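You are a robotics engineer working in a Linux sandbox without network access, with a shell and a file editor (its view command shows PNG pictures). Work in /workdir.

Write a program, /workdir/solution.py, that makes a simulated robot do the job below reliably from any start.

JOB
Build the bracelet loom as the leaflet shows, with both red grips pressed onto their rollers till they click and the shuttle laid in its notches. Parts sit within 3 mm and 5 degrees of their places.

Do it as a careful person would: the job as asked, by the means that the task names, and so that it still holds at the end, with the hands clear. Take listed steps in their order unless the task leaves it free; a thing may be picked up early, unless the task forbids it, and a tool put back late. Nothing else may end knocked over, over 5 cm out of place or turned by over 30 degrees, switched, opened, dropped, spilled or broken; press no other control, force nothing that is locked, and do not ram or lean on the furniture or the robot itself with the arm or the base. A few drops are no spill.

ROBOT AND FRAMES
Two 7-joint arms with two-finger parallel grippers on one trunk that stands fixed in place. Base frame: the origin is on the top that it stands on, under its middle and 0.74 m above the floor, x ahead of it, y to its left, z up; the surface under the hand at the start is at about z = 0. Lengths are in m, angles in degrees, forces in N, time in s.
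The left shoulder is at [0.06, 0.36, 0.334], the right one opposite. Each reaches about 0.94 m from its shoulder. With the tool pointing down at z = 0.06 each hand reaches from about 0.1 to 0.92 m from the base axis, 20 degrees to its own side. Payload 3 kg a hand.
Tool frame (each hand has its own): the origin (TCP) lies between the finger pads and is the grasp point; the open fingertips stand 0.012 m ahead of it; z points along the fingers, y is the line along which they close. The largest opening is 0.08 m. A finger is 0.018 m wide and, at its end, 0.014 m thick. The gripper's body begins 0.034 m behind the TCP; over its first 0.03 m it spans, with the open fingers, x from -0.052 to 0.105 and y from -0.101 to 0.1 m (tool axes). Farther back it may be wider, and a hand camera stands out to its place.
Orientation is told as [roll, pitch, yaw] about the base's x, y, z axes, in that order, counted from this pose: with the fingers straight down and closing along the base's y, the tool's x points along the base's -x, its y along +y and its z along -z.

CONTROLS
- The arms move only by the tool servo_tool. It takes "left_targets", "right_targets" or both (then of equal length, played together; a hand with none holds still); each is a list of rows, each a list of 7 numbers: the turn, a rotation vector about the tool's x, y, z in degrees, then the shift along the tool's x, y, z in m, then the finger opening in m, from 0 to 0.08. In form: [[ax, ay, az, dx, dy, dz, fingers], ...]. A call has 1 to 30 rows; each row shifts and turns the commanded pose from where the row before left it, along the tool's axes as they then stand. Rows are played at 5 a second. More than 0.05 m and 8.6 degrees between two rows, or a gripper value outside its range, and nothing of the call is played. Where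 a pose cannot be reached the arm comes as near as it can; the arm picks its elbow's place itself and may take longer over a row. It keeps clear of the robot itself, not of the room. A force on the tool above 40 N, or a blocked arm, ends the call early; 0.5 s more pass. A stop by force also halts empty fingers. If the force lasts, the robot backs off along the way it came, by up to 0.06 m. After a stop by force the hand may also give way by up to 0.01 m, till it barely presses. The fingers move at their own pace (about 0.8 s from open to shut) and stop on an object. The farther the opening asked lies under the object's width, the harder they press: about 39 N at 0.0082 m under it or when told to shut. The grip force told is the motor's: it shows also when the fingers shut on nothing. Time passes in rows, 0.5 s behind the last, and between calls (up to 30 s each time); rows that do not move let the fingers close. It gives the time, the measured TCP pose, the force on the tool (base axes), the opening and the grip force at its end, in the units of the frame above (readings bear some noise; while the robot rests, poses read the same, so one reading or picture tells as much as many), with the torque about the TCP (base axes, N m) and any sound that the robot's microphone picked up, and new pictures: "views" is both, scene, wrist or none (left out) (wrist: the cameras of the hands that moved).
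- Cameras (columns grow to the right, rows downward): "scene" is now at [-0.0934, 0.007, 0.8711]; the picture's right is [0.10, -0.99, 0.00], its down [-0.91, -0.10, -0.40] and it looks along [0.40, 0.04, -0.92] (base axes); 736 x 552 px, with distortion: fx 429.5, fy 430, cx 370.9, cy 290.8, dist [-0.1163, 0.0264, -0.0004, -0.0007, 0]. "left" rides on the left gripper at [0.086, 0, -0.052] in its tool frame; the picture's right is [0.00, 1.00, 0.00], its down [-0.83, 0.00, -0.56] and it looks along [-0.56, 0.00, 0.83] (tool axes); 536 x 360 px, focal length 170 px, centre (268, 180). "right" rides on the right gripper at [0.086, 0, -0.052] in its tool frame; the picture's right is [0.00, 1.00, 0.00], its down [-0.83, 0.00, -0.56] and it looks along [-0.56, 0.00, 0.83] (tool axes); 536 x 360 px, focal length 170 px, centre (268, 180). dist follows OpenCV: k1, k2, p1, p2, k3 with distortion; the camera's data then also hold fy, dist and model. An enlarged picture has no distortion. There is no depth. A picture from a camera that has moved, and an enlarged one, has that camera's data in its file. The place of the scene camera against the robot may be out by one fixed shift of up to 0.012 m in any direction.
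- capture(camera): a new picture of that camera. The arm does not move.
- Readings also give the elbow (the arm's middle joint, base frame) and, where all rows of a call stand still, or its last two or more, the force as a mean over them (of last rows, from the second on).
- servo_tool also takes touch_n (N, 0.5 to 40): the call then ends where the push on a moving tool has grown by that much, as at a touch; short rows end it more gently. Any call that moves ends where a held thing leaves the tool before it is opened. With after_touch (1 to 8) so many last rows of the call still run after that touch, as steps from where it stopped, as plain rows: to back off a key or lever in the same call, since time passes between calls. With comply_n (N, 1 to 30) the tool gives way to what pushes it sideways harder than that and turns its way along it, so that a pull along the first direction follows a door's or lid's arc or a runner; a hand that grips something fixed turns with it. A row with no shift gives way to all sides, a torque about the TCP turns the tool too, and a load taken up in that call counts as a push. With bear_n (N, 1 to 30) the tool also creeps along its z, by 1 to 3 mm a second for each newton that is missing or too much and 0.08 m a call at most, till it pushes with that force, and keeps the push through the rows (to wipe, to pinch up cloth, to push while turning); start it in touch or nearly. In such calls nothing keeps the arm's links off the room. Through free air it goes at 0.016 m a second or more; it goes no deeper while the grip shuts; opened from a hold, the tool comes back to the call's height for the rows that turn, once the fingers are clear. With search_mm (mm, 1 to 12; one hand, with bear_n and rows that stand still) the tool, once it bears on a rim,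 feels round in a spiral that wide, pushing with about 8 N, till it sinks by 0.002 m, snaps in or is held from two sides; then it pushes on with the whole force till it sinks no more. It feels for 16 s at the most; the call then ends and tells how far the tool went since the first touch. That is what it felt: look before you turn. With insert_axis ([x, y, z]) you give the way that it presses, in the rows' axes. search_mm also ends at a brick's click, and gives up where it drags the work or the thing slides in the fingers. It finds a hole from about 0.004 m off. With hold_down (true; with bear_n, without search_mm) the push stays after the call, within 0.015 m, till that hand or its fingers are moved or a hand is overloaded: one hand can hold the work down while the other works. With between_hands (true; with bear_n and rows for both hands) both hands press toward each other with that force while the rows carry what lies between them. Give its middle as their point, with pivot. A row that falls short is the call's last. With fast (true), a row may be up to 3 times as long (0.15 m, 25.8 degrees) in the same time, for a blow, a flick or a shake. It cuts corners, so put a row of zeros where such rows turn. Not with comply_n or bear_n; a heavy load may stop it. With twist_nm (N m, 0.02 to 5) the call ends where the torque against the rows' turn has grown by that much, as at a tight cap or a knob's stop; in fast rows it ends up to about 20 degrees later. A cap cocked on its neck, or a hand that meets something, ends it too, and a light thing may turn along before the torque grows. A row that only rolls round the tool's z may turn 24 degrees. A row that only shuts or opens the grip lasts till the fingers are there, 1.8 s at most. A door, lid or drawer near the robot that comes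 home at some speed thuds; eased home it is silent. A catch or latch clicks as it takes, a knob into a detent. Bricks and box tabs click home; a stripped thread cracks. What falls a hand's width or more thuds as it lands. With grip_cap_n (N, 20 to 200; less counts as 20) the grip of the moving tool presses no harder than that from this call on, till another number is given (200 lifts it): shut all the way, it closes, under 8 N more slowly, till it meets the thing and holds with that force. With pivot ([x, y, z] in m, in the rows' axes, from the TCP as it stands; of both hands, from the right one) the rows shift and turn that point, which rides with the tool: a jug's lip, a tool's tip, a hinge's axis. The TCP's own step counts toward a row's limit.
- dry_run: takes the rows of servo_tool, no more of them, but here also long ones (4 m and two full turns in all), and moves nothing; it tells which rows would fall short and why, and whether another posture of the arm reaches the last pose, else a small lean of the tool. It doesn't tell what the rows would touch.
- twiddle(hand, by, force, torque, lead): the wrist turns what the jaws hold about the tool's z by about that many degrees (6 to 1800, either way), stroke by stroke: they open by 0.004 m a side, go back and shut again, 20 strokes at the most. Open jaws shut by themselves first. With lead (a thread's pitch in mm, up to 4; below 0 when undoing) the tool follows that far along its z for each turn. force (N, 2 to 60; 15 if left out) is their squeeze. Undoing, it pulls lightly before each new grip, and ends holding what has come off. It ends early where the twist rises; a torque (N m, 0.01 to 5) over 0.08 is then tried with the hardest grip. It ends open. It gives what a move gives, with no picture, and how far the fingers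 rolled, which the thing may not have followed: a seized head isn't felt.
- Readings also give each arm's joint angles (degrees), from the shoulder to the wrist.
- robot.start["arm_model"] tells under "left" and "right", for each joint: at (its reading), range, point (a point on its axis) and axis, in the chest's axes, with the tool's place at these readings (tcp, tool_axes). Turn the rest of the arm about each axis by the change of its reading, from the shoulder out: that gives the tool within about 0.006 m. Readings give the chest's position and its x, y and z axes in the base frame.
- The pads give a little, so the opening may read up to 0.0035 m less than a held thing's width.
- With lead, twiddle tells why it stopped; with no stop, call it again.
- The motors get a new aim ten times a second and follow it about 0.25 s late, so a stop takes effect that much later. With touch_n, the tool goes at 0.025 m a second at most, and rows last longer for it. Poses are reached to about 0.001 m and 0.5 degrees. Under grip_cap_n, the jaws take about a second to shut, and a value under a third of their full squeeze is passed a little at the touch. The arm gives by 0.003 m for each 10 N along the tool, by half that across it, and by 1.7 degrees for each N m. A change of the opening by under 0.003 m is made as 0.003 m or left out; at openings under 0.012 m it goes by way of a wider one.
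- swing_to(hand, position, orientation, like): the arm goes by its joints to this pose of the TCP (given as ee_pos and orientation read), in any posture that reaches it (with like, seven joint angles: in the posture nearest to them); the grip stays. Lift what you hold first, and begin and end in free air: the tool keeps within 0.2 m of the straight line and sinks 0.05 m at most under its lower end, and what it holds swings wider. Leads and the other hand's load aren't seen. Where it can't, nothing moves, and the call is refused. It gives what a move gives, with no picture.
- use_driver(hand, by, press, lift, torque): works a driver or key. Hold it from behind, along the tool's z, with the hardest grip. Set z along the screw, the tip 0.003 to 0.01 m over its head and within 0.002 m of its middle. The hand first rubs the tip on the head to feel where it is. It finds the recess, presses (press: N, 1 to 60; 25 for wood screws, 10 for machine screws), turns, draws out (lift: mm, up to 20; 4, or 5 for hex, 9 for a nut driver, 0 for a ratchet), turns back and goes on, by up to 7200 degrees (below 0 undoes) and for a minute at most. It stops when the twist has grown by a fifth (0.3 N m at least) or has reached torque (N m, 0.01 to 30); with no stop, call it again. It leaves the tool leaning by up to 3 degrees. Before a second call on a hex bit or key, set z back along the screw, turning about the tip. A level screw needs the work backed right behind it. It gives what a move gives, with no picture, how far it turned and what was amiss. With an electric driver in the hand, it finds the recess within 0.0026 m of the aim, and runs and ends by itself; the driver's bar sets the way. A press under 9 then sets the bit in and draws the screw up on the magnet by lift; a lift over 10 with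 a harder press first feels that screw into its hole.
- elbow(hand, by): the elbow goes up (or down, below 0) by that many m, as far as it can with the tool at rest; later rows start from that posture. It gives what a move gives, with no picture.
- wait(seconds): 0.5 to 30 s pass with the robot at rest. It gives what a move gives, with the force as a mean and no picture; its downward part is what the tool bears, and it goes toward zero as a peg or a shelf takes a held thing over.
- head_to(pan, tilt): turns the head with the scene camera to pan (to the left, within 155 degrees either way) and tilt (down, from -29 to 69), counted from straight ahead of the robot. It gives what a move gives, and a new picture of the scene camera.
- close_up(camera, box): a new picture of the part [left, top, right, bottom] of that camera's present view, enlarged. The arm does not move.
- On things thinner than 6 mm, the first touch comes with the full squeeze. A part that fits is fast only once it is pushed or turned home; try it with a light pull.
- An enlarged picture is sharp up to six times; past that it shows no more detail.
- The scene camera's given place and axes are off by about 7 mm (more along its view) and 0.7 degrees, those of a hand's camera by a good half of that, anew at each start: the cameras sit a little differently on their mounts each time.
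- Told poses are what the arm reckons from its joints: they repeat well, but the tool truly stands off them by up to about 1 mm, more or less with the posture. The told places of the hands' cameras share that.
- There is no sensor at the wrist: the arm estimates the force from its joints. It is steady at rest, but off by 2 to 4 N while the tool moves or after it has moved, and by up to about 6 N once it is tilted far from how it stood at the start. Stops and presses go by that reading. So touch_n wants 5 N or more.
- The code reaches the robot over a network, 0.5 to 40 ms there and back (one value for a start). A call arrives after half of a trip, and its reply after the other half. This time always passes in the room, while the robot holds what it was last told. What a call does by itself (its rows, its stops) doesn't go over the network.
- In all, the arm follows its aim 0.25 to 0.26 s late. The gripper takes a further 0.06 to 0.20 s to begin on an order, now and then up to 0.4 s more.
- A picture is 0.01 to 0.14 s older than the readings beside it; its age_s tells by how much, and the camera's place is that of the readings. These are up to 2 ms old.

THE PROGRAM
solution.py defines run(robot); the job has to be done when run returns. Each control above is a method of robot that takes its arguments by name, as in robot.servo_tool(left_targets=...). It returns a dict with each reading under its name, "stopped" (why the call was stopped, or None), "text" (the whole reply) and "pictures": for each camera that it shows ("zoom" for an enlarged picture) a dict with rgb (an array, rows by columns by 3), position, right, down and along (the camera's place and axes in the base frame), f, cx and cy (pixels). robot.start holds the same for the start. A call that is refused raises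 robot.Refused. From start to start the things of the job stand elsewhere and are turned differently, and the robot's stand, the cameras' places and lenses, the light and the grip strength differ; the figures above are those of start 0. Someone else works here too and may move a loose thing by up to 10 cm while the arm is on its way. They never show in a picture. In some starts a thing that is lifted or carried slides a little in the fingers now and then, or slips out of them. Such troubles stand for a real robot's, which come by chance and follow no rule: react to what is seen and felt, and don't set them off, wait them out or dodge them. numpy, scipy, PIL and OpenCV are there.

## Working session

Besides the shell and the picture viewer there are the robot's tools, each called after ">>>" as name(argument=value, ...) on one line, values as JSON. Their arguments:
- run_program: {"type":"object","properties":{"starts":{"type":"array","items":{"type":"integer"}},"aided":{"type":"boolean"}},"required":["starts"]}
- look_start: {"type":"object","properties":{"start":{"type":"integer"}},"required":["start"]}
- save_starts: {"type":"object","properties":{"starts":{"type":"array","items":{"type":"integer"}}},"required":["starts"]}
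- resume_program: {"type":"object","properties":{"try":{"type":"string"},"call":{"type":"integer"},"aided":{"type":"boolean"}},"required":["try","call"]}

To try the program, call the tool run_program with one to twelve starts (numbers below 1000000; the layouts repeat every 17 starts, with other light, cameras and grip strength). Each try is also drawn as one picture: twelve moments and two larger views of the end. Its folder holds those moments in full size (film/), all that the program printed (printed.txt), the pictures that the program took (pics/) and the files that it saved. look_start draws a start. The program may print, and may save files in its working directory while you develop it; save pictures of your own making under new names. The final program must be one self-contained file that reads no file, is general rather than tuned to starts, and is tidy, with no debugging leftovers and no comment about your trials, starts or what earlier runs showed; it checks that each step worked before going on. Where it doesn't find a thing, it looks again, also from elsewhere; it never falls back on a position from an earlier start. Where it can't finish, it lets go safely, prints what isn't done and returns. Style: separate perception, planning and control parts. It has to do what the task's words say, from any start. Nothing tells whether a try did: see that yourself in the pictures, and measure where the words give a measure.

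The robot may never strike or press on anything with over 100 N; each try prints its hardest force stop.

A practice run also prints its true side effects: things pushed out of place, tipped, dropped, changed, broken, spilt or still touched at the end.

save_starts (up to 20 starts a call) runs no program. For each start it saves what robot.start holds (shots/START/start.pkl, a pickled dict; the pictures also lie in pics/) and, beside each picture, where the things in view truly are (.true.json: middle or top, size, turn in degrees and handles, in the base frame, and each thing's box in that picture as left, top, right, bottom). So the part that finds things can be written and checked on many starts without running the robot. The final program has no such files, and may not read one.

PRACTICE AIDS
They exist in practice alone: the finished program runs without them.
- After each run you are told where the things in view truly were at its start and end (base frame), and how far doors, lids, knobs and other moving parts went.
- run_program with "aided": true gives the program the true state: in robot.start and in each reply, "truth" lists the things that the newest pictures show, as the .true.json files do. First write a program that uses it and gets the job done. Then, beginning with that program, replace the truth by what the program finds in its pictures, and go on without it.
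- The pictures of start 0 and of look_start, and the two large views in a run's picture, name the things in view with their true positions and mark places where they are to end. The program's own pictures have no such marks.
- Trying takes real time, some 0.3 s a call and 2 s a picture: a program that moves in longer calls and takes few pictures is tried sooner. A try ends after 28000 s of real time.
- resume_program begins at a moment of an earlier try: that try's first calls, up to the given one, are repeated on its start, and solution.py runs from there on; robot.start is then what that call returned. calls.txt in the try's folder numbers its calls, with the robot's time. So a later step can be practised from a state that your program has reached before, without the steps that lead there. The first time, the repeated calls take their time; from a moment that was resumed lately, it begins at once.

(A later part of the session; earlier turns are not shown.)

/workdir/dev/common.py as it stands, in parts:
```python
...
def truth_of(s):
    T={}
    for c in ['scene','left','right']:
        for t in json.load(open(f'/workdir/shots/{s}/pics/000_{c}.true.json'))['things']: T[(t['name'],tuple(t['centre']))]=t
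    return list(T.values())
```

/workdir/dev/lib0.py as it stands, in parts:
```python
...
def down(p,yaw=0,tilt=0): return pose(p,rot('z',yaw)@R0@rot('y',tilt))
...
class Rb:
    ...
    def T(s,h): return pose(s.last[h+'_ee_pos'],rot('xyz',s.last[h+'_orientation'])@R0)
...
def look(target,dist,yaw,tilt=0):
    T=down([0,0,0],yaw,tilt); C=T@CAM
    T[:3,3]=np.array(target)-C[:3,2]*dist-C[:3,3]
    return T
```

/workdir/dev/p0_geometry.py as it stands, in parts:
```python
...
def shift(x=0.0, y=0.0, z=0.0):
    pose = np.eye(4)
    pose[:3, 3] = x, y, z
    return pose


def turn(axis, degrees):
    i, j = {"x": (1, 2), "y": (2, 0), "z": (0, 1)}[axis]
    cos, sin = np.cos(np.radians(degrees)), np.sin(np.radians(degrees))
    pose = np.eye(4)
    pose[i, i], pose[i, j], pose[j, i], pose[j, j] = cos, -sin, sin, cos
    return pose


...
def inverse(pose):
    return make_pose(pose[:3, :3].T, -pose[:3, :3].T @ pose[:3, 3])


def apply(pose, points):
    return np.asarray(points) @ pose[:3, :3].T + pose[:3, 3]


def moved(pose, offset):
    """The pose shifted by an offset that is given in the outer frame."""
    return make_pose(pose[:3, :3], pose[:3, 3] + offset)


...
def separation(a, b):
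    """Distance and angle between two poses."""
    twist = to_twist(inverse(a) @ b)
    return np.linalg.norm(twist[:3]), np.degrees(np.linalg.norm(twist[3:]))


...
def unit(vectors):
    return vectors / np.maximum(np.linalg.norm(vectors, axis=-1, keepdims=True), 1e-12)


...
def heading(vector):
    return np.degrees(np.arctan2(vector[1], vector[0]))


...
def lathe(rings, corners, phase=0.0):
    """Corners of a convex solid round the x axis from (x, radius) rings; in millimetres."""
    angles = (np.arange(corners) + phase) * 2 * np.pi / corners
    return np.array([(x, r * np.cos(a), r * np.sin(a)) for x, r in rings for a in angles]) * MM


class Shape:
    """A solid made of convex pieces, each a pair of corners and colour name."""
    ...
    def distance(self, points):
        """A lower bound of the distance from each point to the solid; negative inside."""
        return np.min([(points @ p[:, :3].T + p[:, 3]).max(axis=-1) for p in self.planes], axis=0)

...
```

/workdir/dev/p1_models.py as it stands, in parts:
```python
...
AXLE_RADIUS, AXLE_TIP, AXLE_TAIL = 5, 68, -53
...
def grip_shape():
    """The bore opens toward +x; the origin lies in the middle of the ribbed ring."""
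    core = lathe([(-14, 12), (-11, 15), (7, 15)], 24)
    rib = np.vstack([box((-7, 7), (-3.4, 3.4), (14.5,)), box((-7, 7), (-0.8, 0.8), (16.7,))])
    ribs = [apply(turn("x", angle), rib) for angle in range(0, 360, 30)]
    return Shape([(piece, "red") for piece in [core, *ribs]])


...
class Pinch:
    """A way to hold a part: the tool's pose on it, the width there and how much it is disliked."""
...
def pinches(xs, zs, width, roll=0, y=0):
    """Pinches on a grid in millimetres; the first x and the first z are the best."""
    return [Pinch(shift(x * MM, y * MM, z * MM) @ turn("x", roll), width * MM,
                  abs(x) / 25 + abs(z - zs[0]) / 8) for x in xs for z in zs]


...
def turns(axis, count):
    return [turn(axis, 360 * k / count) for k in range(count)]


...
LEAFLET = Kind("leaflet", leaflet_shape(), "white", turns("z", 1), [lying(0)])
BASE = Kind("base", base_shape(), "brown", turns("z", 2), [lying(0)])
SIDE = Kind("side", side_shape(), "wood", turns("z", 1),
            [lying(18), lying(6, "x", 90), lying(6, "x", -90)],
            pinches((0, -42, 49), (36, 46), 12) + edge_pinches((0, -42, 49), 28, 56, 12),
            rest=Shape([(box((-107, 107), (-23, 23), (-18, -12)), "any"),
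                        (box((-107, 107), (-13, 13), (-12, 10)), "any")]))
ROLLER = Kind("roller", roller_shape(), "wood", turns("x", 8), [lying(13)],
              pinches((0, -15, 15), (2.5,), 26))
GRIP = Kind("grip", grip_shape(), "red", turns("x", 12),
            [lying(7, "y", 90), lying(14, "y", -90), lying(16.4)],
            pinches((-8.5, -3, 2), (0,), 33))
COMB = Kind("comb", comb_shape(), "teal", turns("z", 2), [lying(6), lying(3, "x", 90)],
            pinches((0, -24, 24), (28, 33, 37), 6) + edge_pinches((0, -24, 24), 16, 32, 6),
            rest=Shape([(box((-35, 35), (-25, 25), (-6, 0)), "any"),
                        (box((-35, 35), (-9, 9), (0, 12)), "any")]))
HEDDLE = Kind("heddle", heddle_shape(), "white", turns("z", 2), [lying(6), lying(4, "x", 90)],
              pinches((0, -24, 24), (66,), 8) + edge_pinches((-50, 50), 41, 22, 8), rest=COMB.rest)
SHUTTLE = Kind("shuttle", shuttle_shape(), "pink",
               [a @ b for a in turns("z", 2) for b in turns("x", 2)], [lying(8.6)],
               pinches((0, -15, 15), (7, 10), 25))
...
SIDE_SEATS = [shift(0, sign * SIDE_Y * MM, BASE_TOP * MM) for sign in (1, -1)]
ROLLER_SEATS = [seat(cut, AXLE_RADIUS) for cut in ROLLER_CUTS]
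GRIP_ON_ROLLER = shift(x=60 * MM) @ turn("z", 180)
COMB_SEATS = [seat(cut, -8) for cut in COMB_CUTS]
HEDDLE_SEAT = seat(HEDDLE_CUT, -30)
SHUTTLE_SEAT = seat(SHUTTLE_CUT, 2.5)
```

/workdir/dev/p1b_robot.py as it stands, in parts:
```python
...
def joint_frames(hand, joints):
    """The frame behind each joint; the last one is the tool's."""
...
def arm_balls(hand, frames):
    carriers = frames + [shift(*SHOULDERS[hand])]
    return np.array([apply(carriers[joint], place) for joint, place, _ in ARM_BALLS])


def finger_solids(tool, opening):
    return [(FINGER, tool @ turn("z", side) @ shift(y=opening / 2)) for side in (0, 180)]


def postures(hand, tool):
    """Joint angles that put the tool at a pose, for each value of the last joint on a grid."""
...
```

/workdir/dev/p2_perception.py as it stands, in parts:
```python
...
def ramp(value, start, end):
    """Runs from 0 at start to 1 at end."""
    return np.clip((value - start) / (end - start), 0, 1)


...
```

View /tmp/a.png

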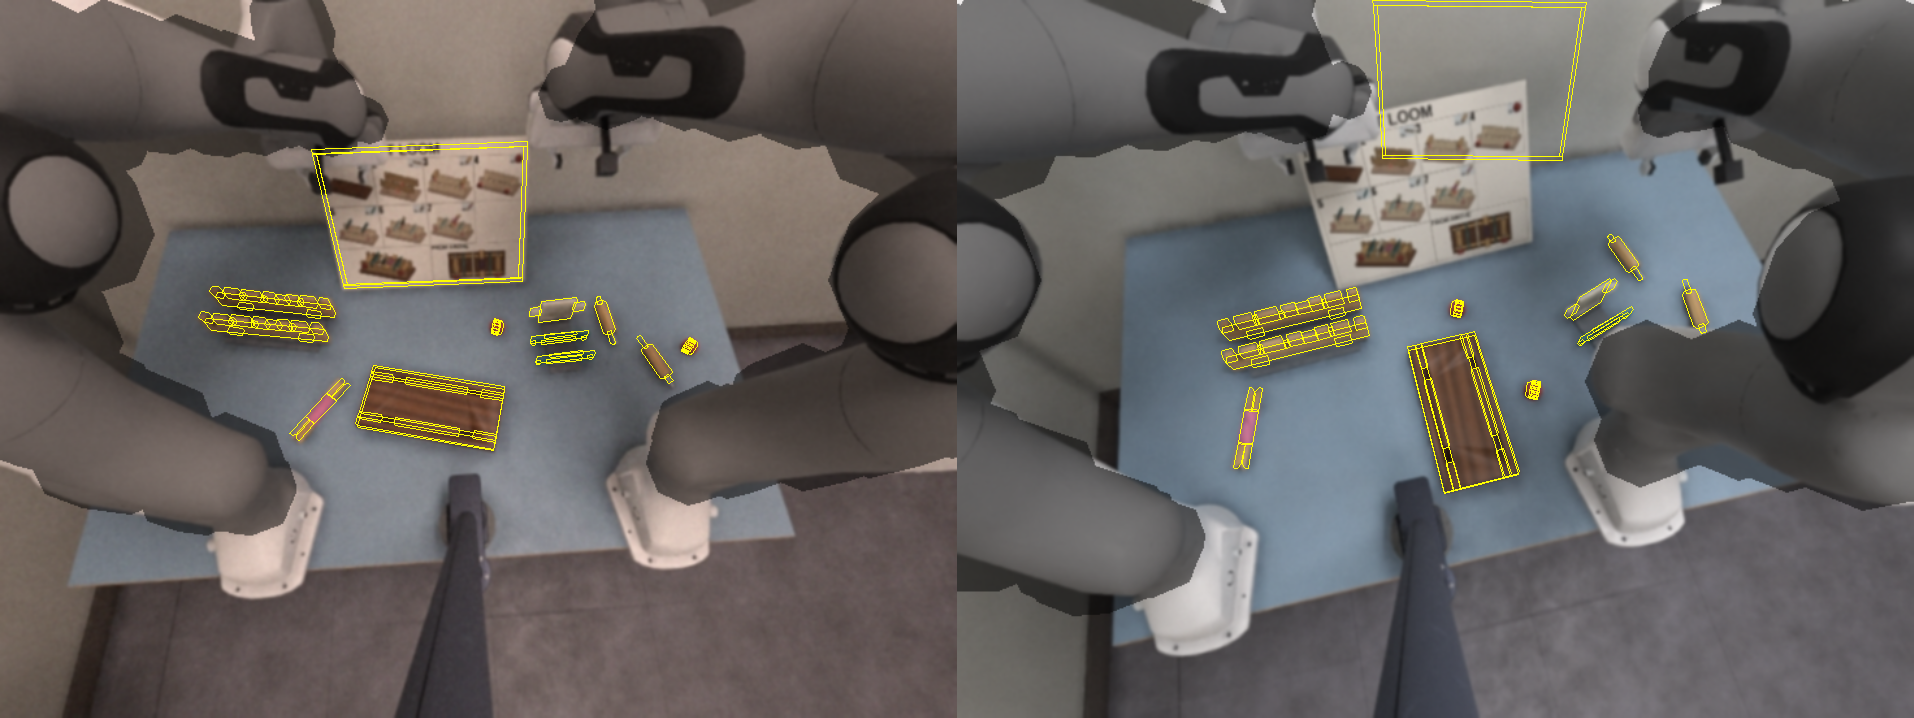

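```bash
cd /workdir && python3 - <<'E'
s=open('dev/p1_models.py').read()
s=s.replace('''    return Shape([(piece, "red") for piece in [core, *ribs]])''','''    bore_rim = lathe([(7, AXLE_RADIUS), (7.1, AXLE_RADIUS)], 16)
    return Shape([(piece, "red") for piece in [core, *ribs]] + [(bore_rim, "any")])''')
open('dev/p1_models.py','w').write(s)
E
cat > dev/p3_planning.py <<'E'


# ======================================================================================
# Planning
# ======================================================================================

HOVER = 0.07
PARKED = np.array([-12.0, -35.0, 0.0, 140.0, 0.0, 75.0, -45.0])
AMPLE = 0.03


class Setback(Exception):
    """A step did not work; it may work after another look."""


def gap(solids, obstacles):
    """The least distance between two sets of posed shapes, counted up to AMPLE."""
    least = AMPLE
    for (a, pose_a), (b, pose_b) in itertools.product(solids, obstacles):
        offset = pose_a[:3, 3] - pose_b[:3, 3]
        if offset @ offset > (a.radius + b.radius + AMPLE) ** 2:
            continue
        relative = inverse(pose_b) @ pose_a
        corners = apply(relative, a.corners)
        if max((corners.min(axis=0) - b.high).max(), (b.low - corners.max(axis=0)).max()) > least:
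            continue
        for one, other, pose in ((a, b, relative), (b, a, inverse(relative))):
            points = apply(pose, one.probes)
            points = points[((points > other.low - least) & (points < other.high + least)).all(axis=1)]
            if len(points):
                least = min(least, other.distance(points).min())
        if least < 0:
            break
    return least


def lowest(solids):
    return min(apply(pose, shape.corners)[:, 2].min() for shape, pose in solids)


def lean(tool):
    """The angle between the fingers and straight down."""
    return np.degrees(np.arccos(np.clip(-tool[2, 2], -1, 1)))


def hand_solids(tool):
    return [(PALM, tool), (CAMERA_BODY, tool)]


def discomfort(joints):
    """A cost for postures that are near a joint's end or twisted."""
    room = np.minimum(joints - JOINT_LOW, JOINT_HIGH - joints)
    cramped = 3 * ramp(room, np.array([30, 25, 30, 10, 30, 25, 30]), 0) ** 2 + 1e3 * (room < 2.5)
    twisted = (joints / np.array([110, 130, 110, np.inf, 130, np.inf, np.inf])) ** 2
    stretched = 3 * ramp(joints[..., 3], 65, 30) ** 2 + 1e3 * (joints[..., 3] < 36)
    return (cramped + twisted).sum(axis=-1) + stretched


def nearest_posture(hand, tool, joints, within=45):
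    options = postures(hand, tool)
    options = options[(discomfort(options) < 1e3) & (np.abs(options - joints).max(axis=1) < within)]
    return min(options, key=lambda option: np.linalg.norm(option - joints), default=None)


def look_pose(target, yaw, tilt, distance):
    """A tool pose whose camera sees the target a little above the fingers."""
    tool = turn("z", yaw) @ FINGERS_DOWN @ turn("y", tilt)
    return moved(tool, target - apply(tool @ HAND_CAMERA, distance * np.array([0, -0.15, 0.99])))


@dataclass
class Station:
    """A tool pose to work at, and the posture above it from which it is reached."""
    tool: np.ndarray
    joints: np.ndarray
    hover_joints: np.ndarray
    opening: float
    cost: float


class Room:
    """What one arm has to keep clear of: things on the table, the robot and its other arm."""

    def __init__(self, hand, things, other_joints=PARKED, other_opening=WIDEST):
        self.hand, self.things = hand, things
        frames = joint_frames(OTHER[hand], other_joints)
        self.other_balls = arm_balls(OTHER[hand], frames)
        self.robot = [(TRUNK, np.eye(4)), *hand_solids(frames[-1]),
                      *finger_solids(frames[-1], other_opening)]
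        self._stations = {}

    def gripper_gap(self, tool, opening, load=()):
        """Clearance of the gripper, and of a load posed in the tool's frame, from the things."""
        solids = hand_solids(tool) + finger_solids(tool, opening)
        solids += [(shape, tool @ pose) for shape, pose in load]
        height = lowest(solids)
        return height if height < 0 else min(height, gap(solids, self.things))

    def arm_gap(self, joints, opening, load=()):
        """Clearance of the links from everything, and of the gripper from the robot."""
        frames = joint_frames(self.hand, joints)
        balls, tool = arm_balls(self.hand, frames), frames[-1]
        radii = BALL_RADII[:, None] + BALL_RADII
        own = np.linalg.norm(balls[:, None] - balls, axis=-1) - radii
        other = np.linalg.norm(balls[:, None] - self.other_balls, axis=-1) - radii
        links, sizes = balls[ELBOW_BALLS], BALL_RADII[ELBOW_BALLS]
        gaps = [own[WRIST_BALLS, STAND_BALLS].min(), other.min(), (links[:, 2] - sizes).min()]
        for shape, pose in self.things + self.robot:
            gaps.append(self._ball_gap(shape, pose, links, sizes))
        solids = hand_solids(tool) + finger_solids(tool, opening)
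        solids += [(shape, tool @ pose) for shape, pose in load]
        before_wrist = slice(WRIST_BALLS.start - 1)
        around = np.vstack([balls[before_wrist], self.other_balls])
        for shape, pose in solids:
            gaps.append(self._ball_gap(shape, pose, around, np.r_[BALL_RADII[before_wrist], BALL_RADII]))
        return min(*gaps, gap(solids, self.robot))

    @staticmethod
    def _ball_gap(shape, pose, centres, radii):
        local = apply(inverse(pose), centres)
        rough = np.linalg.norm(local - local.clip(shape.low, shape.high), axis=1) - radii
        if rough.min() > AMPLE:
            return AMPLE
        return np.maximum(rough, shape.distance(local) - radii).min()

    def clear_postures(self, tool, opening, load=(), margin=0.008, tries=8):
        """Postures at a tool pose that touch nothing, the easiest first."""
        options = postures(self.hand, tool)
        costs = discomfort(options)
        for _ in range(tries):
            if not len(costs) or costs.min() >= 1e3:
                return
            joints = options[costs.argmin()]
            costs[np.abs(options - joints).max(axis=1) < 20] = np.inf
            if self.arm_gap(joints, opening, load) >= margin:
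                yield joints

    def free_posture(self, tool, opening=WIDEST, load=()):
        if self.gripper_gap(tool, opening, load) < 0.02:
            return None
        return next(self.clear_postures(tool, opening, load, margin=0.02), None)

    def station(self, tool, width, entry=(0, 0, 0)):
        """A way to take or leave a thing of some width at a tool pose, or None.

        The tool comes straight down to the pose shifted by entry, and goes on from there.
        """
        key = (*(tool[:3].ravel() * 2000).round(), width, *entry)
        if key not in self._stations:
            self._stations[key] = self._find_station(tool, width, np.array(entry))
        return self._stations[key]

    def _find_station(self, tool, width, entry):
        way = [tool] + [moved(tool, entry + UP * HOVER * share) for share in (0, 0.3, 0.6, 1)]
        if lowest(hand_solids(tool) + finger_solids(tool, width)) < 1.5 * MM:
            return None
        if not (discomfort(postures(self.hand, tool)) < 1e3).any():
            return None
        body_gap = gap([solid for pose in way for solid in hand_solids(pose)], self.things)
        if body_gap < 2 * MM:
            return None
        for spare, margin in ((22, 4), (14, 3), (9, 2), (6, 0.5)):
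            opening = min(WIDEST, width + spare * MM)
            if all(gap(finger_solids(pose, opening), self.things) >= margin * MM for pose in way):
                break
        else:
            return None
        for joints in self.clear_postures(tool, opening):
            hover = nearest_posture(self.hand, way[-1], joints)
            if hover is not None and self.arm_gap(hover, opening) >= 0.008:
                tight = ramp(spare, 22, 0) + ramp(body_gap, 8 * MM, 0)
                tight += ramp(self.arm_gap(joints, opening), AMPLE, 0)
                cost = (discomfort(joints) + discomfort(hover)) / 2 + tight
                return Station(tool, joints, hover, opening, cost)
        return None

    def path(self, start, goal, opening, load=()):
        """Postures to swing through, ending with the goal, such that nothing is touched."""
        def clearances(joints):
            tool = joint_frames(self.hand, joints)[-1]
            return np.array([self.gripper_gap(tool, opening, load), self.arm_gap(joints, opening, load)])

        needed = np.minimum(0.028, np.minimum(clearances(start), clearances(goal)) - 3 * MM)
        checked = {}

        def is_clear(a, b):
            key = (*a, *b)
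            if key not in checked:
                steps = np.linspace(a, b, int(np.abs(b - a).max() / 2.5) + 2)
                order = np.argsort(np.arange(len(steps)) % 5, kind="stable")
                checked[key] = all((clearances(joints) >= needed).all() for joints in steps[order])
            return checked[key]

        for route in self._routes(start, goal):
            if all(is_clear(a, b) for a, b in itertools.pairwise(route)):
                return [stop for a, b in itertools.pairwise(route) for stop in self._hops(a, b)]
        raise Setback(f"no clear way for the {self.hand} arm")

    def _routes(self, start, goal):
        """Routes worth trying: straight, by way of higher postures, then by detours."""
        def raised(joints):
            tool = joint_frames(self.hand, joints)[-1]
            outward = unit((tool[:3, 3] - SHOULDERS[self.hand]) * (1, 1, 0))
            higher = (nearest_posture(self.hand, moved(tool, 0.07 * UP + out * outward), joints)
                      for out in (0, 0.04))
            return next((option for option in higher if option is not None), joints)

        leave, arrive = raised(start), raised(goal)
        yield from ([start, *stops, goal] for stops in (
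            [], [leave], [arrive], [leave, arrive], [leave, PARKED, arrive]))
        random = np.random.default_rng(0)
        for spread in np.linspace(10, 50, 80):
            detour = (leave + arrive + PARKED) / 3 + random.normal(0, spread, 7)
            if discomfort(detour) < 1e3:
                yield [start, leave, detour, arrive, goal]
                yield [start, detour, goal]

    def _hops(self, start, goal):
        """Cuts a swing into pieces in which the tool stays near a straight line."""
        places = np.array([joint_frames(self.hand, q)[-1][:3, 3] for q in np.linspace(start, goal, 9)])
        bulge = np.linalg.norm(places - np.linspace(places[0], places[-1], 9), axis=1).max()
        if bulge < 0.12 and places[:, 2].min() > places[[0, -1], 2].min() - 0.03:
            return [goal] if np.abs(goal - start).max() > 0.5 else []
        return self._hops(start, (start + goal) / 2) + self._hops((start + goal) / 2, goal)


@dataclass
class Transfer:
    """How one hand takes a part and where it leaves it; grasp is the tool's pose on the part."""
    hand: str
    grasp: np.ndarray
    width: float
    pick: Station
    place: Station
    cost: float


def is_workable(tool):
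    return lean(tool) < 62 and abs(tool[2, 1]) < 0.55


def lean_cost(tool):
    return (lean(tool) / 30) ** 2 + 4 * tool[2, 1] ** 2


GRASPS = {}


def grasps_of(kind):
    """Every pinch of a kind at every tilt at which the hand stays clear of the part itself."""
    if kind not in GRASPS:
        found = {}
        for pinch, tilt, flip in itertools.product(kind.pinches, turns("y", 24), turns("z", 2)):
            grasp = pinch.pose @ tilt @ flip
            if gap(hand_solids(grasp), [(kind.shape, np.eye(4))]) > 6 * MM:
                for twin in kind.twins:
                    key = tuple((twin @ grasp * 2000).round().ravel())
                    found.setdefault(key, Pinch(twin @ grasp, pinch.width, pinch.cost))
        GRASPS[kind] = list(found.values())
    return GRASPS[kind]


def plan_place(room, kind, grasp, width, goals, entry=(0, 0, 0)):
    """The easiest station at which a part, held in this way, gets to one of the goal poses."""
    tools = [goal @ twin @ grasp for goal in goals for twin in kind.twins]
    stations = [room.station(tool, width, entry) for tool in tools if is_workable(tool)]
    return min(filter(None, stations), key=lambda s: s.cost + lean_cost(s.tool), default=None)


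def plan_transfer(rooms, kind, pose, goals, entry=(0, 0, 0), avoid=()):
    """The easiest way for one of the hands to bring a part from its pose to a goal, or None.

    avoid lists hands and tool poses at which taking the part has already failed.
    """
    best = None
    options = [(grasp.cost + lean_cost(pose @ grasp.pose), grasp)
               for grasp in grasps_of(kind) if is_workable(pose @ grasp.pose)]
    for (cost, grasp), room in itertools.product(sorted(options, key=lambda o: o[0]), rooms):
        if best and cost + 1 > best.cost:
            break
        tool = pose @ grasp.pose
        cost += sum(3 for hand, failed in avoid
                    if hand == room.hand and np.less(separation(tool, failed), (0.02, 20)).all())
        place = plan_place(room, kind, grasp.pose, grasp.width, goals, entry)
        if not place or best and cost + place.cost + lean_cost(place.tool) > best.cost:
            continue
        pick = room.station(tool, grasp.width)
        if pick:
            cost += pick.cost + place.cost + lean_cost(place.tool)
            if not best or cost < best.cost:
                best = Transfer(room.hand, grasp.pose, grasp.width, pick, place, cost)
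    return best


def plan_backing(hand, things, roller, press):
    """A station at which a hand holds a seated roller while the other presses a grip on."""
    rooms = [Room(hand, things, joints, press.opening) for joints in (press.joints, press.hover_joints)]
    best = None
    for x, tilt, flip in itertools.product((-15, -5), (0, 15, 30), (0, 180)):
        tool = roller @ shift(x * MM, 0, 3 * MM) @ turn("y", -tilt) @ turn("x", 180) @ turn("z", flip)
        station = rooms[0].station(tool, ROLLER.pinches[0].width)
        if station and min(room.arm_gap(joints, station.opening) for room in rooms
                           for joints in (station.joints, station.hover_joints)) > 0.012:
            station.cost += flip / 120
            best = station if not best or station.cost < best.cost else best
    return best
E
cat > dev/t_plan.py <<'E'
exec(open('dev/common.py').read())
def layout(s):
    parts=[]; fixed=[]
    for t in truth_of(s):
        n=t['name'].split()[-1]; T=shift(*t['centre'][:2])@turn('z',t['yaw'])
        if n=='base': base=T
        elif n=='leaflet': fixed.append((LEAFLET.shape,T@shift(y=-.0965)))
        elif n!='rest':
            k={k.name:k for k in(SIDE,ROLLER,GRIP,COMB,HEDDLE,SHUTTLE)}[n]
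            if k is ROLLER: T=T@turn('z',-90)@shift(x=-.0075)
            parts.append([k,T@k.lies[0]])
            if k.rest: fixed.append((k.rest,parts[-1][1]))
    return base,parts,fixed
if __name__=='__main__':
  for s in map(int,sys.argv[1:]):
    for tw_ in BASE.twins:
        base,parts,fixed=layout(s); L=base@tw_; out=[]; t0=time.time(); done=[]
        for k,seats in((SIDE,SIDE_SEATS),(ROLLER,ROLLER_SEATS),(GRIP,[r@GRIP_ON_ROLLER for r in ROLLER_SEATS]),(COMB,COMB_SEATS),(HEDDLE,[HEDDLE_SEAT]),(SHUTTLE,[SHUTTLE_SEAT])):
            for p,se in zip([p for p in parts if p[0] is k],seats):
                things=fixed+[(BASE.shape,L)]+[(q[0].shape,q[1]) for q in parts if q is not p]
                entry=tuple(-.025*L[:3,1]) if k is GRIP else (0,0,0)
                tr=plan_transfer([Room(h,things) for h in HANDS],k,p[1],[L@se],entry)
                o=k.name[:2]+(f":{tr.hand[0]}{tr.cost:.1f}" if tr else ':XXX')
                if tr and lean(tr.pick.tool)>1: o+=f"/{lean(tr.pick.tool):.0f}"
                if k is GRIP and tr:
                    R=L@se@inverse(GRIP_ON_ROLLER)
                    b=plan_backing(OTHER[tr.hand],[t for t in things if not np.allclose(t[1],R)],R,tr.place); o+=f"+{b.cost:.1f}" if b else '+XXX'
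                out.append(o); p[1]=L@se
        print(s,f"{heading(-L[:3,1]):.0f} {time.time()-t0:.0f}s",' '.join(out),flush=True)
E
export OMP_NUM_THREADS=1 OPENBLAS_NUM_THREADS=1; (python3 dev/t_plan.py 0 1 2 3 4 5 6 7 > /tmp/o1 2>&1 &  python3 dev/t_plan.py 8 9 10 11 12 13 14 15 16 > /tmp/o2 2>&1; wait); cat /tmp/o1 /tmp/o2
```

```text
0 86 7s si:l0.5 si:l0.6 ro:l0.6 ro:r3.6/15 gr:r7.1/30+XXX gr:r9.3/45+XXX co:l1.7 co:r3.6 he:l0.4 sh:XXX
0 -94 6s si:l0.9 si:l0.2 ro:r2.3/15 ro:r0.8 gr:XXX gr:XXX co:r3.8/15 co:r2.2 he:l0.5 sh:XXX
1 176 4s si:l0.2 si:l0.2 ro:r1.8/15 ro:r0.5 gr:r8.2/45+1.0 gr:r8.3/45+1.2 co:l1.9 co:r2.2 he:l0.6 sh:XXX
1 -4 3s si:l0.6 si:l0.8 ro:r2.1/15 ro:r0.2 gr:XXX gr:XXX co:l2.0 co:r2.2 he:l0.6 sh:XXX
2 83 3s si:l0.1 si:l0.6/15 ro:l0.4 ro:r0.3 gr:l5.9/30+1.7 gr:XXX co:l1.6 co:r2.1 he:l0.4 sh:r2.0
2 -97 4s si:l0.8/15 si:l0.1 ro:r2.3/15 ro:l0.5 gr:l5.7/45+XXX gr:l6.3/30+XXX co:r1.6 co:l2.1 he:r0.3 sh:r2.0
3 -14 4s si:l1.1 si:l0.2 ro:r1.3 ro:r2.2/15 gr:r5.2/45+1.6 gr:r5.1/45+4.4 co:l1.8 co:r2.2 he:l0.5 sh:r2.5
3 166 6s si:l0.2 si:l1.1 ro:r1.4 ro:r2.1/15 gr:XXX gr:XXX co:l3.5/15 co:r2.1 he:l0.8 sh:r3.0
4 97 6s si:l1.1 si:l0.3 ro:r2.0 ro:r5.5/15 gr:XXX gr:XXX co:l2.0 co:l2.7 he:l0.9 sh:l2.5
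4 -83 4s si:l1.1 si:l0.4 ro:r6.6/15 ro:r0.7/15 gr:XXX gr:XXX co:l2.1 co:l2.5 he:l0.9 sh:l2.4
5 -168 3s si:l0.1 si:l0.1 ro:r0.8 ro:r0.5 gr:r8.4/45+0.9 gr:l6.9/30+1.9 co:l2.0 co:l2.2 he:l0.4 sh:r1.8
5 12 2s si:l0.2 si:l0.8 ro:r0.7 ro:r0.6 gr:XXX gr:XXX co:l2.1 co:l2.2 he:l0.4 sh:r1.9
6 -80 5s si:l1.1/15 si:l0.2 ro:XXX ro:r0.9/15 gr:l5.7/45+XXX gr:XXX co:l2.0 co:r2.0 he:l0.4 sh:XXX
6 100 5s si:l1.3/15 si:l0.2 ro:r0.4 ro:XXX gr:l6.1/45+1.3 gr:r8.6/45+XXX co:l1.7 co:r2.2 he:l0.4 sh:XXX
7 -173 3s si:l0.9/15 si:l0.4 ro:r1.4/15 ro:r0.9 gr:XXX gr:r8.6/45+1.0 co:r1.9 co:r2.0 he:l0.6 sh:r2.3
7 7 3s si:l1.5/15 si:l0.8 ro:l0.7 ro:r1.0 gr:XXX gr:r5.2/45+2.8 co:l2.1 co:r2.1 he:l0.5 sh:r2.4
8 -152 5s si:l0.4 si:l0.6 ro:r2.9/15 ro:r4.2/15 gr:XXX gr:XXX co:l2.3 co:l2.5 he:l0.8 sh:r1.7
8 28 5s si:l0.4 si:l0.5 ro:r2.6/15 ro:r4.8/15 gr:XXX gr:r5.8/30+2.7 co:l2.3 co:l2.5 he:l0.9 sh:r1.7
9 -37 6s si:r1.5/15 si:r0.8 ro:l1.9 ro:r5.9/30 gr:XXX gr:r5.2/45+2.1 co:l2.3 co:l2.3 he:l0.5 sh:XXX
9 143 5s si:r1.4 si:r1.0 ro:l1.4 ro:XXX gr:XXX gr:XXX co:l1.9 co:l2.4 he:l0.5 sh:XXX
10 -71 6s si:r0.6 si:l0.4 ro:l2.1 ro:r3.2/30 gr:XXX gr:r5.7/45+1.7 co:l2.3 co:r2.0 he:l0.8 sh:r2.0
10 109 5s si:r0.7 si:l0.2 ro:l1.0 ro:l4.5/15 gr:r9.0/30+XXX gr:XXX co:r1.5 co:l2.7 he:l0.7 sh:r2.1
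11 54 3s si:r1.2/15 si:l0.1 ro:r1.2 ro:r1.2/15 gr:XXX gr:l6.9/30+1.9 co:l1.8 co:r2.1 he:l0.4 sh:XXX
11 -126 3s si:r1.1/15 si:l0.2 ro:r1.3 ro:r1.0/15 gr:l9.1/45+XXX gr:XXX co:l1.8 co:r2.0 he:l0.4 sh:XXX
12 91 8s si:l0.4 si:l0.3 ro:r1.1 ro:r3.1/15 gr:XXX gr:XXX co:r6.0/30 co:l5.1 he:l1.3/15 sh:l4.9
12 -89 8s si:l0.5 si:l0.4 ro:r2.6/15 ro:r0.3 gr:XXX gr:l6.6/45+XXX co:r7.3/30 co:l4.8 he:l1.3/15 sh:r3.6
13 145 3s si:r0.5 si:l0.2 ro:r1.8 ro:r0.7 gr:r6.8/30+1.6 co:l1.8 co:l2.4 he:l0.5 sh:r1.9
13 -35 2s si:r0.5 si:l0.7 ro:r1.8 ro:r0.7 gr:XXX co:l1.9 co:l2.3 he:l0.5 sh:r1.9
14 -179 4s si:r0.9 si:l2.1/15 ro:l1.4/15 ro:r0.2 gr:XXX gr:XXX co:l2.1 co:l2.3 he:l0.4 sh:XXX
14 1 3s si:r1.5 si:l2.5/15 ro:l0.7 ro:r0.3 gr:XXX gr:XXX co:l1.8 co:l2.6 he:l0.4 sh:XXX
15 -105 4s si:r0.6 si:l0.2 ro:r2.0 ro:r0.7/15 gr:l8.9/45+XXX gr:r6.9/45+1.2 co:r1.8 co:l2.3 he:r1.0/15 sh:r1.6
15 75 5s si:r0.6 si:l0.2 ro:r1.2/15 ro:r2.1/15 gr:r5.7/45+XXX gr:r6.4/45+XXX co:r1.7 co:l2.4 he:r1.2/15 sh:r1.6
16 -155 4s si:l0.2 si:l0.2 ro:l0.7 ro:l1.9 gr:r10.6/45+1.2 gr:l6.7/30+XXX co:l1.7 co:r2.0 he:l0.3 sh:r3.2
16 25 3s si:l0.6 si:l0.8 ro:l0.6 ro:l1.9 gr:XXX gr:XXX co:l1.7 co:r2.0 he:l0.4 sh:r3.3
```

```bash
cd /workdir; ls -la . dev runs; wc -l dev/*.py; cat dev/p0_geometry.py
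```

```text
.:
total 36
drwxr-xr-x  7 agent agent 4096 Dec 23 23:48 .
drwxr-xr-x 22 root  root  4096 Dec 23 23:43 ..
drwxr-xr-x  2 agent agent 4096 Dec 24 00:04 dev
-rw-r--r--  1 agent agent  333 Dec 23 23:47 mont.py
drwxr-xr-x  2 agent agent 4096 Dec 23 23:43 pics
drwxr-xr-x  6 agent agent 4096 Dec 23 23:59 runs
drwxr-xr-x 19 agent agent 4096 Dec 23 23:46 shots
-rw-r--r--  1 agent agent 3799 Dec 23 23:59 solution.py
drwxr-xr-x  3 agent agent 4096 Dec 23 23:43 start0

dev:
total 120
drwxr-xr-x 2 agent agent  4096 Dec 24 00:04 .
drwxr-xr-x 7 agent agent  4096 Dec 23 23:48 ..
-rw-r--r-- 1 agent agent  1572 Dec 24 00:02 common.py
-rw-r--r-- 1 agent agent  1856 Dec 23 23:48 e1.py
-rw-r--r-- 1 agent agent  2452 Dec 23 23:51 e2.py
-rw-r--r-- 1 agent agent  1240 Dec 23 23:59 e3.py
-rw-r--r-- 1 agent agent  2559 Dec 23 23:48 lib0.py
-rw-r--r-- 1 agent agent  6343 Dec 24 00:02 p0_geometry.py
-rw-r--r-- 1 agent agent  7546 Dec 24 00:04 p1_models.py
-rw-r--r-- 1 agent agent  4879 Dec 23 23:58 p1b_robot.py
-rw-r--r-- 1 agent agent 18245 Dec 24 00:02 p2_perception.py
-rw-r--r-- 1 agent agent 13991 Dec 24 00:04 p3_planning.py
-rw-r--r-- 1 agent agent  2280 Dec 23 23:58 t_cal.py
-rw-r--r-- 1 agent agent   864 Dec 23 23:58 t_cal2.py
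-rw-r--r-- 1 agent agent  1299 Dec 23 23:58 t_cal3.py
-rw-r--r-- 1 agent agent  1427 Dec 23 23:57 t_col2.py
-rw-r--r-- 1 agent agent  1142 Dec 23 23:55 t_colour.py
-rw-r--r-- 1 agent agent  1760 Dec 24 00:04 t_plan.py
-rw-r--r-- 1 agent agent  1736 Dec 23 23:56 t_rect.py
-rw-r--r-- 1 agent agent  1463 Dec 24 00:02 t_search.py

runs:
total 24
drwxr-xr-x 6 agent agent 4096 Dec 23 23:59 .
drwxr-xr-x 7 agent agent 4096 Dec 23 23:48 ..
drwxr-xr-x 4 agent agent 4096 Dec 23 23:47 002_start8
drwxr-xr-x 4 agent agent 4096 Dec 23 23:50 003_start0
drwxr-xr-x 4 agent agent 4096 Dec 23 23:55 004_start0
drwxr-xr-x 4 agent agent 4096 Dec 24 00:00 005_start0
   24 dev/common.py
   36 dev/e1.py
   48 dev/e2.py
   19 dev/e3.py
   48 dev/lib0.py
  166 dev/p0_geometry.py
  165 dev/p1_models.py
   98 dev/p1b_robot.py
  362 dev/p2_perception.py
  306 dev/p3_planning.py
   36 dev/t_cal.py
   14 dev/t_cal2.py
   21 dev/t_cal3.py
   28 dev/t_col2.py
   23 dev/t_colour.py
   29 dev/t_plan.py
   26 dev/t_rect.py
   23 dev/t_search.py
 1472 total
"""Builds the bracelet loom with two arms.

The file has six parts: geometry, the models of the kit and the robot, perception, planning,
control, and the job itself. Lengths are in metres, angles in degrees unless a name says
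otherwise, and poses are 4 x 4 matrices.
"""
import itertools
from dataclasses import dataclass, field

import cv2
import numpy as np
from scipy.ndimage import gaussian_filter1d
from scipy.spatial import ConvexHull
from scipy.spatial.transform import Rotation

# ======================================================================================
# Geometry
# ======================================================================================

MM = 0.001
UP = np.array([0.0, 0.0, 1.0])


def shift(x=0.0, y=0.0, z=0.0):
    pose = np.eye(4)
    pose[:3, 3] = x, y, z
    return pose


def turn(axis, degrees):
    i, j = {"x": (1, 2), "y": (2, 0), "z": (0, 1)}[axis]
    cos, sin = np.cos(np.radians(degrees)), np.sin(np.radians(degrees))
    pose = np.eye(4)
    pose[i, i], pose[i, j], pose[j, i], pose[j, j] = cos, -sin, sin, cos
    return pose


def make_pose(rotation, position):
    pose = np.eye(4)
    pose[:3, :3], pose[:3, 3] = rotation, position
    return pose


def inverse(pose):
    return make_pose(pose[:3, :3].T, -pose[:3, :3].T @ pose[:3, 3])


def apply(pose, points):
    return np.asarray(points) @ pose[:3, :3].T + pose[:3, 3]


def moved(pose, offset):
    """The pose shifted by an offset that is given in the outer frame."""
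    return make_pose(pose[:3, :3], pose[:3, 3] + offset)


def from_twist(twist):
    return make_pose(Rotation.from_rotvec(twist[3:]).as_matrix(), twist[:3])


def to_twist(pose):
    """Shift and rotation vector (radians) of a pose."""
    return np.r_[pose[:3, 3], Rotation.from_matrix(pose[:3, :3]).as_rotvec()]


def separation(a, b):
    """Distance and angle between two poses."""
    twist = to_twist(inverse(a) @ b)
    return np.linalg.norm(twist[:3]), np.degrees(np.linalg.norm(twist[3:]))


def between(a, b, share):
    return a @ from_twist(to_twist(inverse(a) @ b) * share)


def unit(vectors):
    return vectors / np.maximum(np.linalg.norm(vectors, axis=-1, keepdims=True), 1e-12)


def dot(a, b):
    return np.sum(a * b, axis=-1)


def heading(vector):
    return np.degrees(np.arctan2(vector[1], vector[0]))


def box(xs, ys, zs):
    """Corners of a box whose spans are given in millimetres."""
    return np.array(list(itertools.product(xs, ys, zs))) * MM


def plate(outline, thickness):
    """Corners of a convex outline in x and z, extruded along y; in millimetres."""
    return np.array([(x, y, z) for x, z in outline for y in (-thickness / 2, thickness / 2)]) * MM


def lathe(rings, corners, phase=0.0):
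    """Corners of a convex solid round the x axis from (x, radius) rings; in millimetres."""
    angles = (np.arange(corners) + phase) * 2 * np.pi / corners
    return np.array([(x, r * np.cos(a), r * np.sin(a)) for x, r in rings for a in angles]) * MM


class Shape:
    """A solid made of convex pieces, each a pair of corners and colour name."""

    SPACING = 1.5 * MM

    def __init__(self, pieces, bevel=0.0):
        self.pieces = [corners for corners, _ in pieces]
        self.colours = [colour for _, colour in pieces]
        self.bevel = bevel
        self.corners = np.vstack(self.pieces)
        self.low, self.high = self.corners.min(axis=0), self.corners.max(axis=0)
        self.radius = np.linalg.norm(self.corners, axis=1).max()
        self.planes = [self._planes_of(corners) for corners in self.pieces]
        self._sample_edges()

    @staticmethod
    def _planes_of(corners):
        planes = ConvexHull(corners).equations
        return planes[np.unique(planes.round(5) + 0.0, axis=0, return_index=True)[1]]

    def _sample_edges(self):
        """Points along the outer edges, with the direction and the two face normals at each."""
        rows = []
        for index, (corners, planes) in enumerate(zip(self.pieces, self.planes)):
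            on_face = np.abs(corners @ planes[:, :3].T + planes[:, 3]) < 1e-7
            for i, j in itertools.combinations(range(len(planes)), 2):
                ends = corners[on_face[:, i] & on_face[:, j]]
                if len(ends) < 2:
                    continue
                along = unit(np.cross(planes[i, :3], planes[j, :3]))
                start, length = ends[np.argmin(ends @ along)], np.ptp(ends @ along)
                count = max(1, round(length / self.SPACING))
                for k in range(count):
                    point = start + along * length * (k + 0.5) / count
                    rows.append([*point, *along, *planes[i, :3], *planes[j, :3], index])
        rows = np.array(rows)
        point, along, first, second = (rows[:, k:k + 3] for k in (0, 3, 6, 9))
        outer = np.ones(len(rows), bool)
        for normal, onward in ((first, np.cross(along, first)), (second, np.cross(second, along))):
            outer &= self.distance(point + 0.2 * MM * onward - 0.005 * MM * normal) > 0
        self.edge_points, self.edge_directions = point[outer], along[outer]
        self.edge_normals = first[outer], second[outer]
        self.edge_colours = np.array(self.colours)[rows[outer, 12].astype(int)]
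        probes = np.vstack([self.corners, self.edge_points])
        self.probes = probes[np.unique((probes / (4 * MM)).round(), axis=0, return_index=True)[1]]

    def distance(self, points):
        """A lower bound of the distance from each point to the solid; negative inside."""
        return np.min([(points @ p[:, :3].T + p[:, 3]).max(axis=-1) for p in self.planes], axis=0)

    def hides(self, eye, points):
        """Tells for each point whether the solid lies between it and the eye."""
        rays = points - eye
        hidden = np.zeros(len(points), bool)
        near = np.flatnonzero(np.linalg.norm(np.cross(unit(rays), eye), axis=1) < self.radius)
        for planes in self.planes if len(near) else ():
            slope = rays[near] @ planes[:, :3].T
            slope[np.abs(slope) < 1e-12] = 1e-12
            crossing = -(planes[:, :3] @ eye + planes[:, 3] + 0.05 * MM) / slope
            enters = np.where(slope < 0, crossing, 0).max(axis=1).clip(min=0)
            leaves = np.where(slope > 0, crossing, 1).min(axis=1).clip(max=1)
            hidden[near] |= enters < leaves
        return hidden
```

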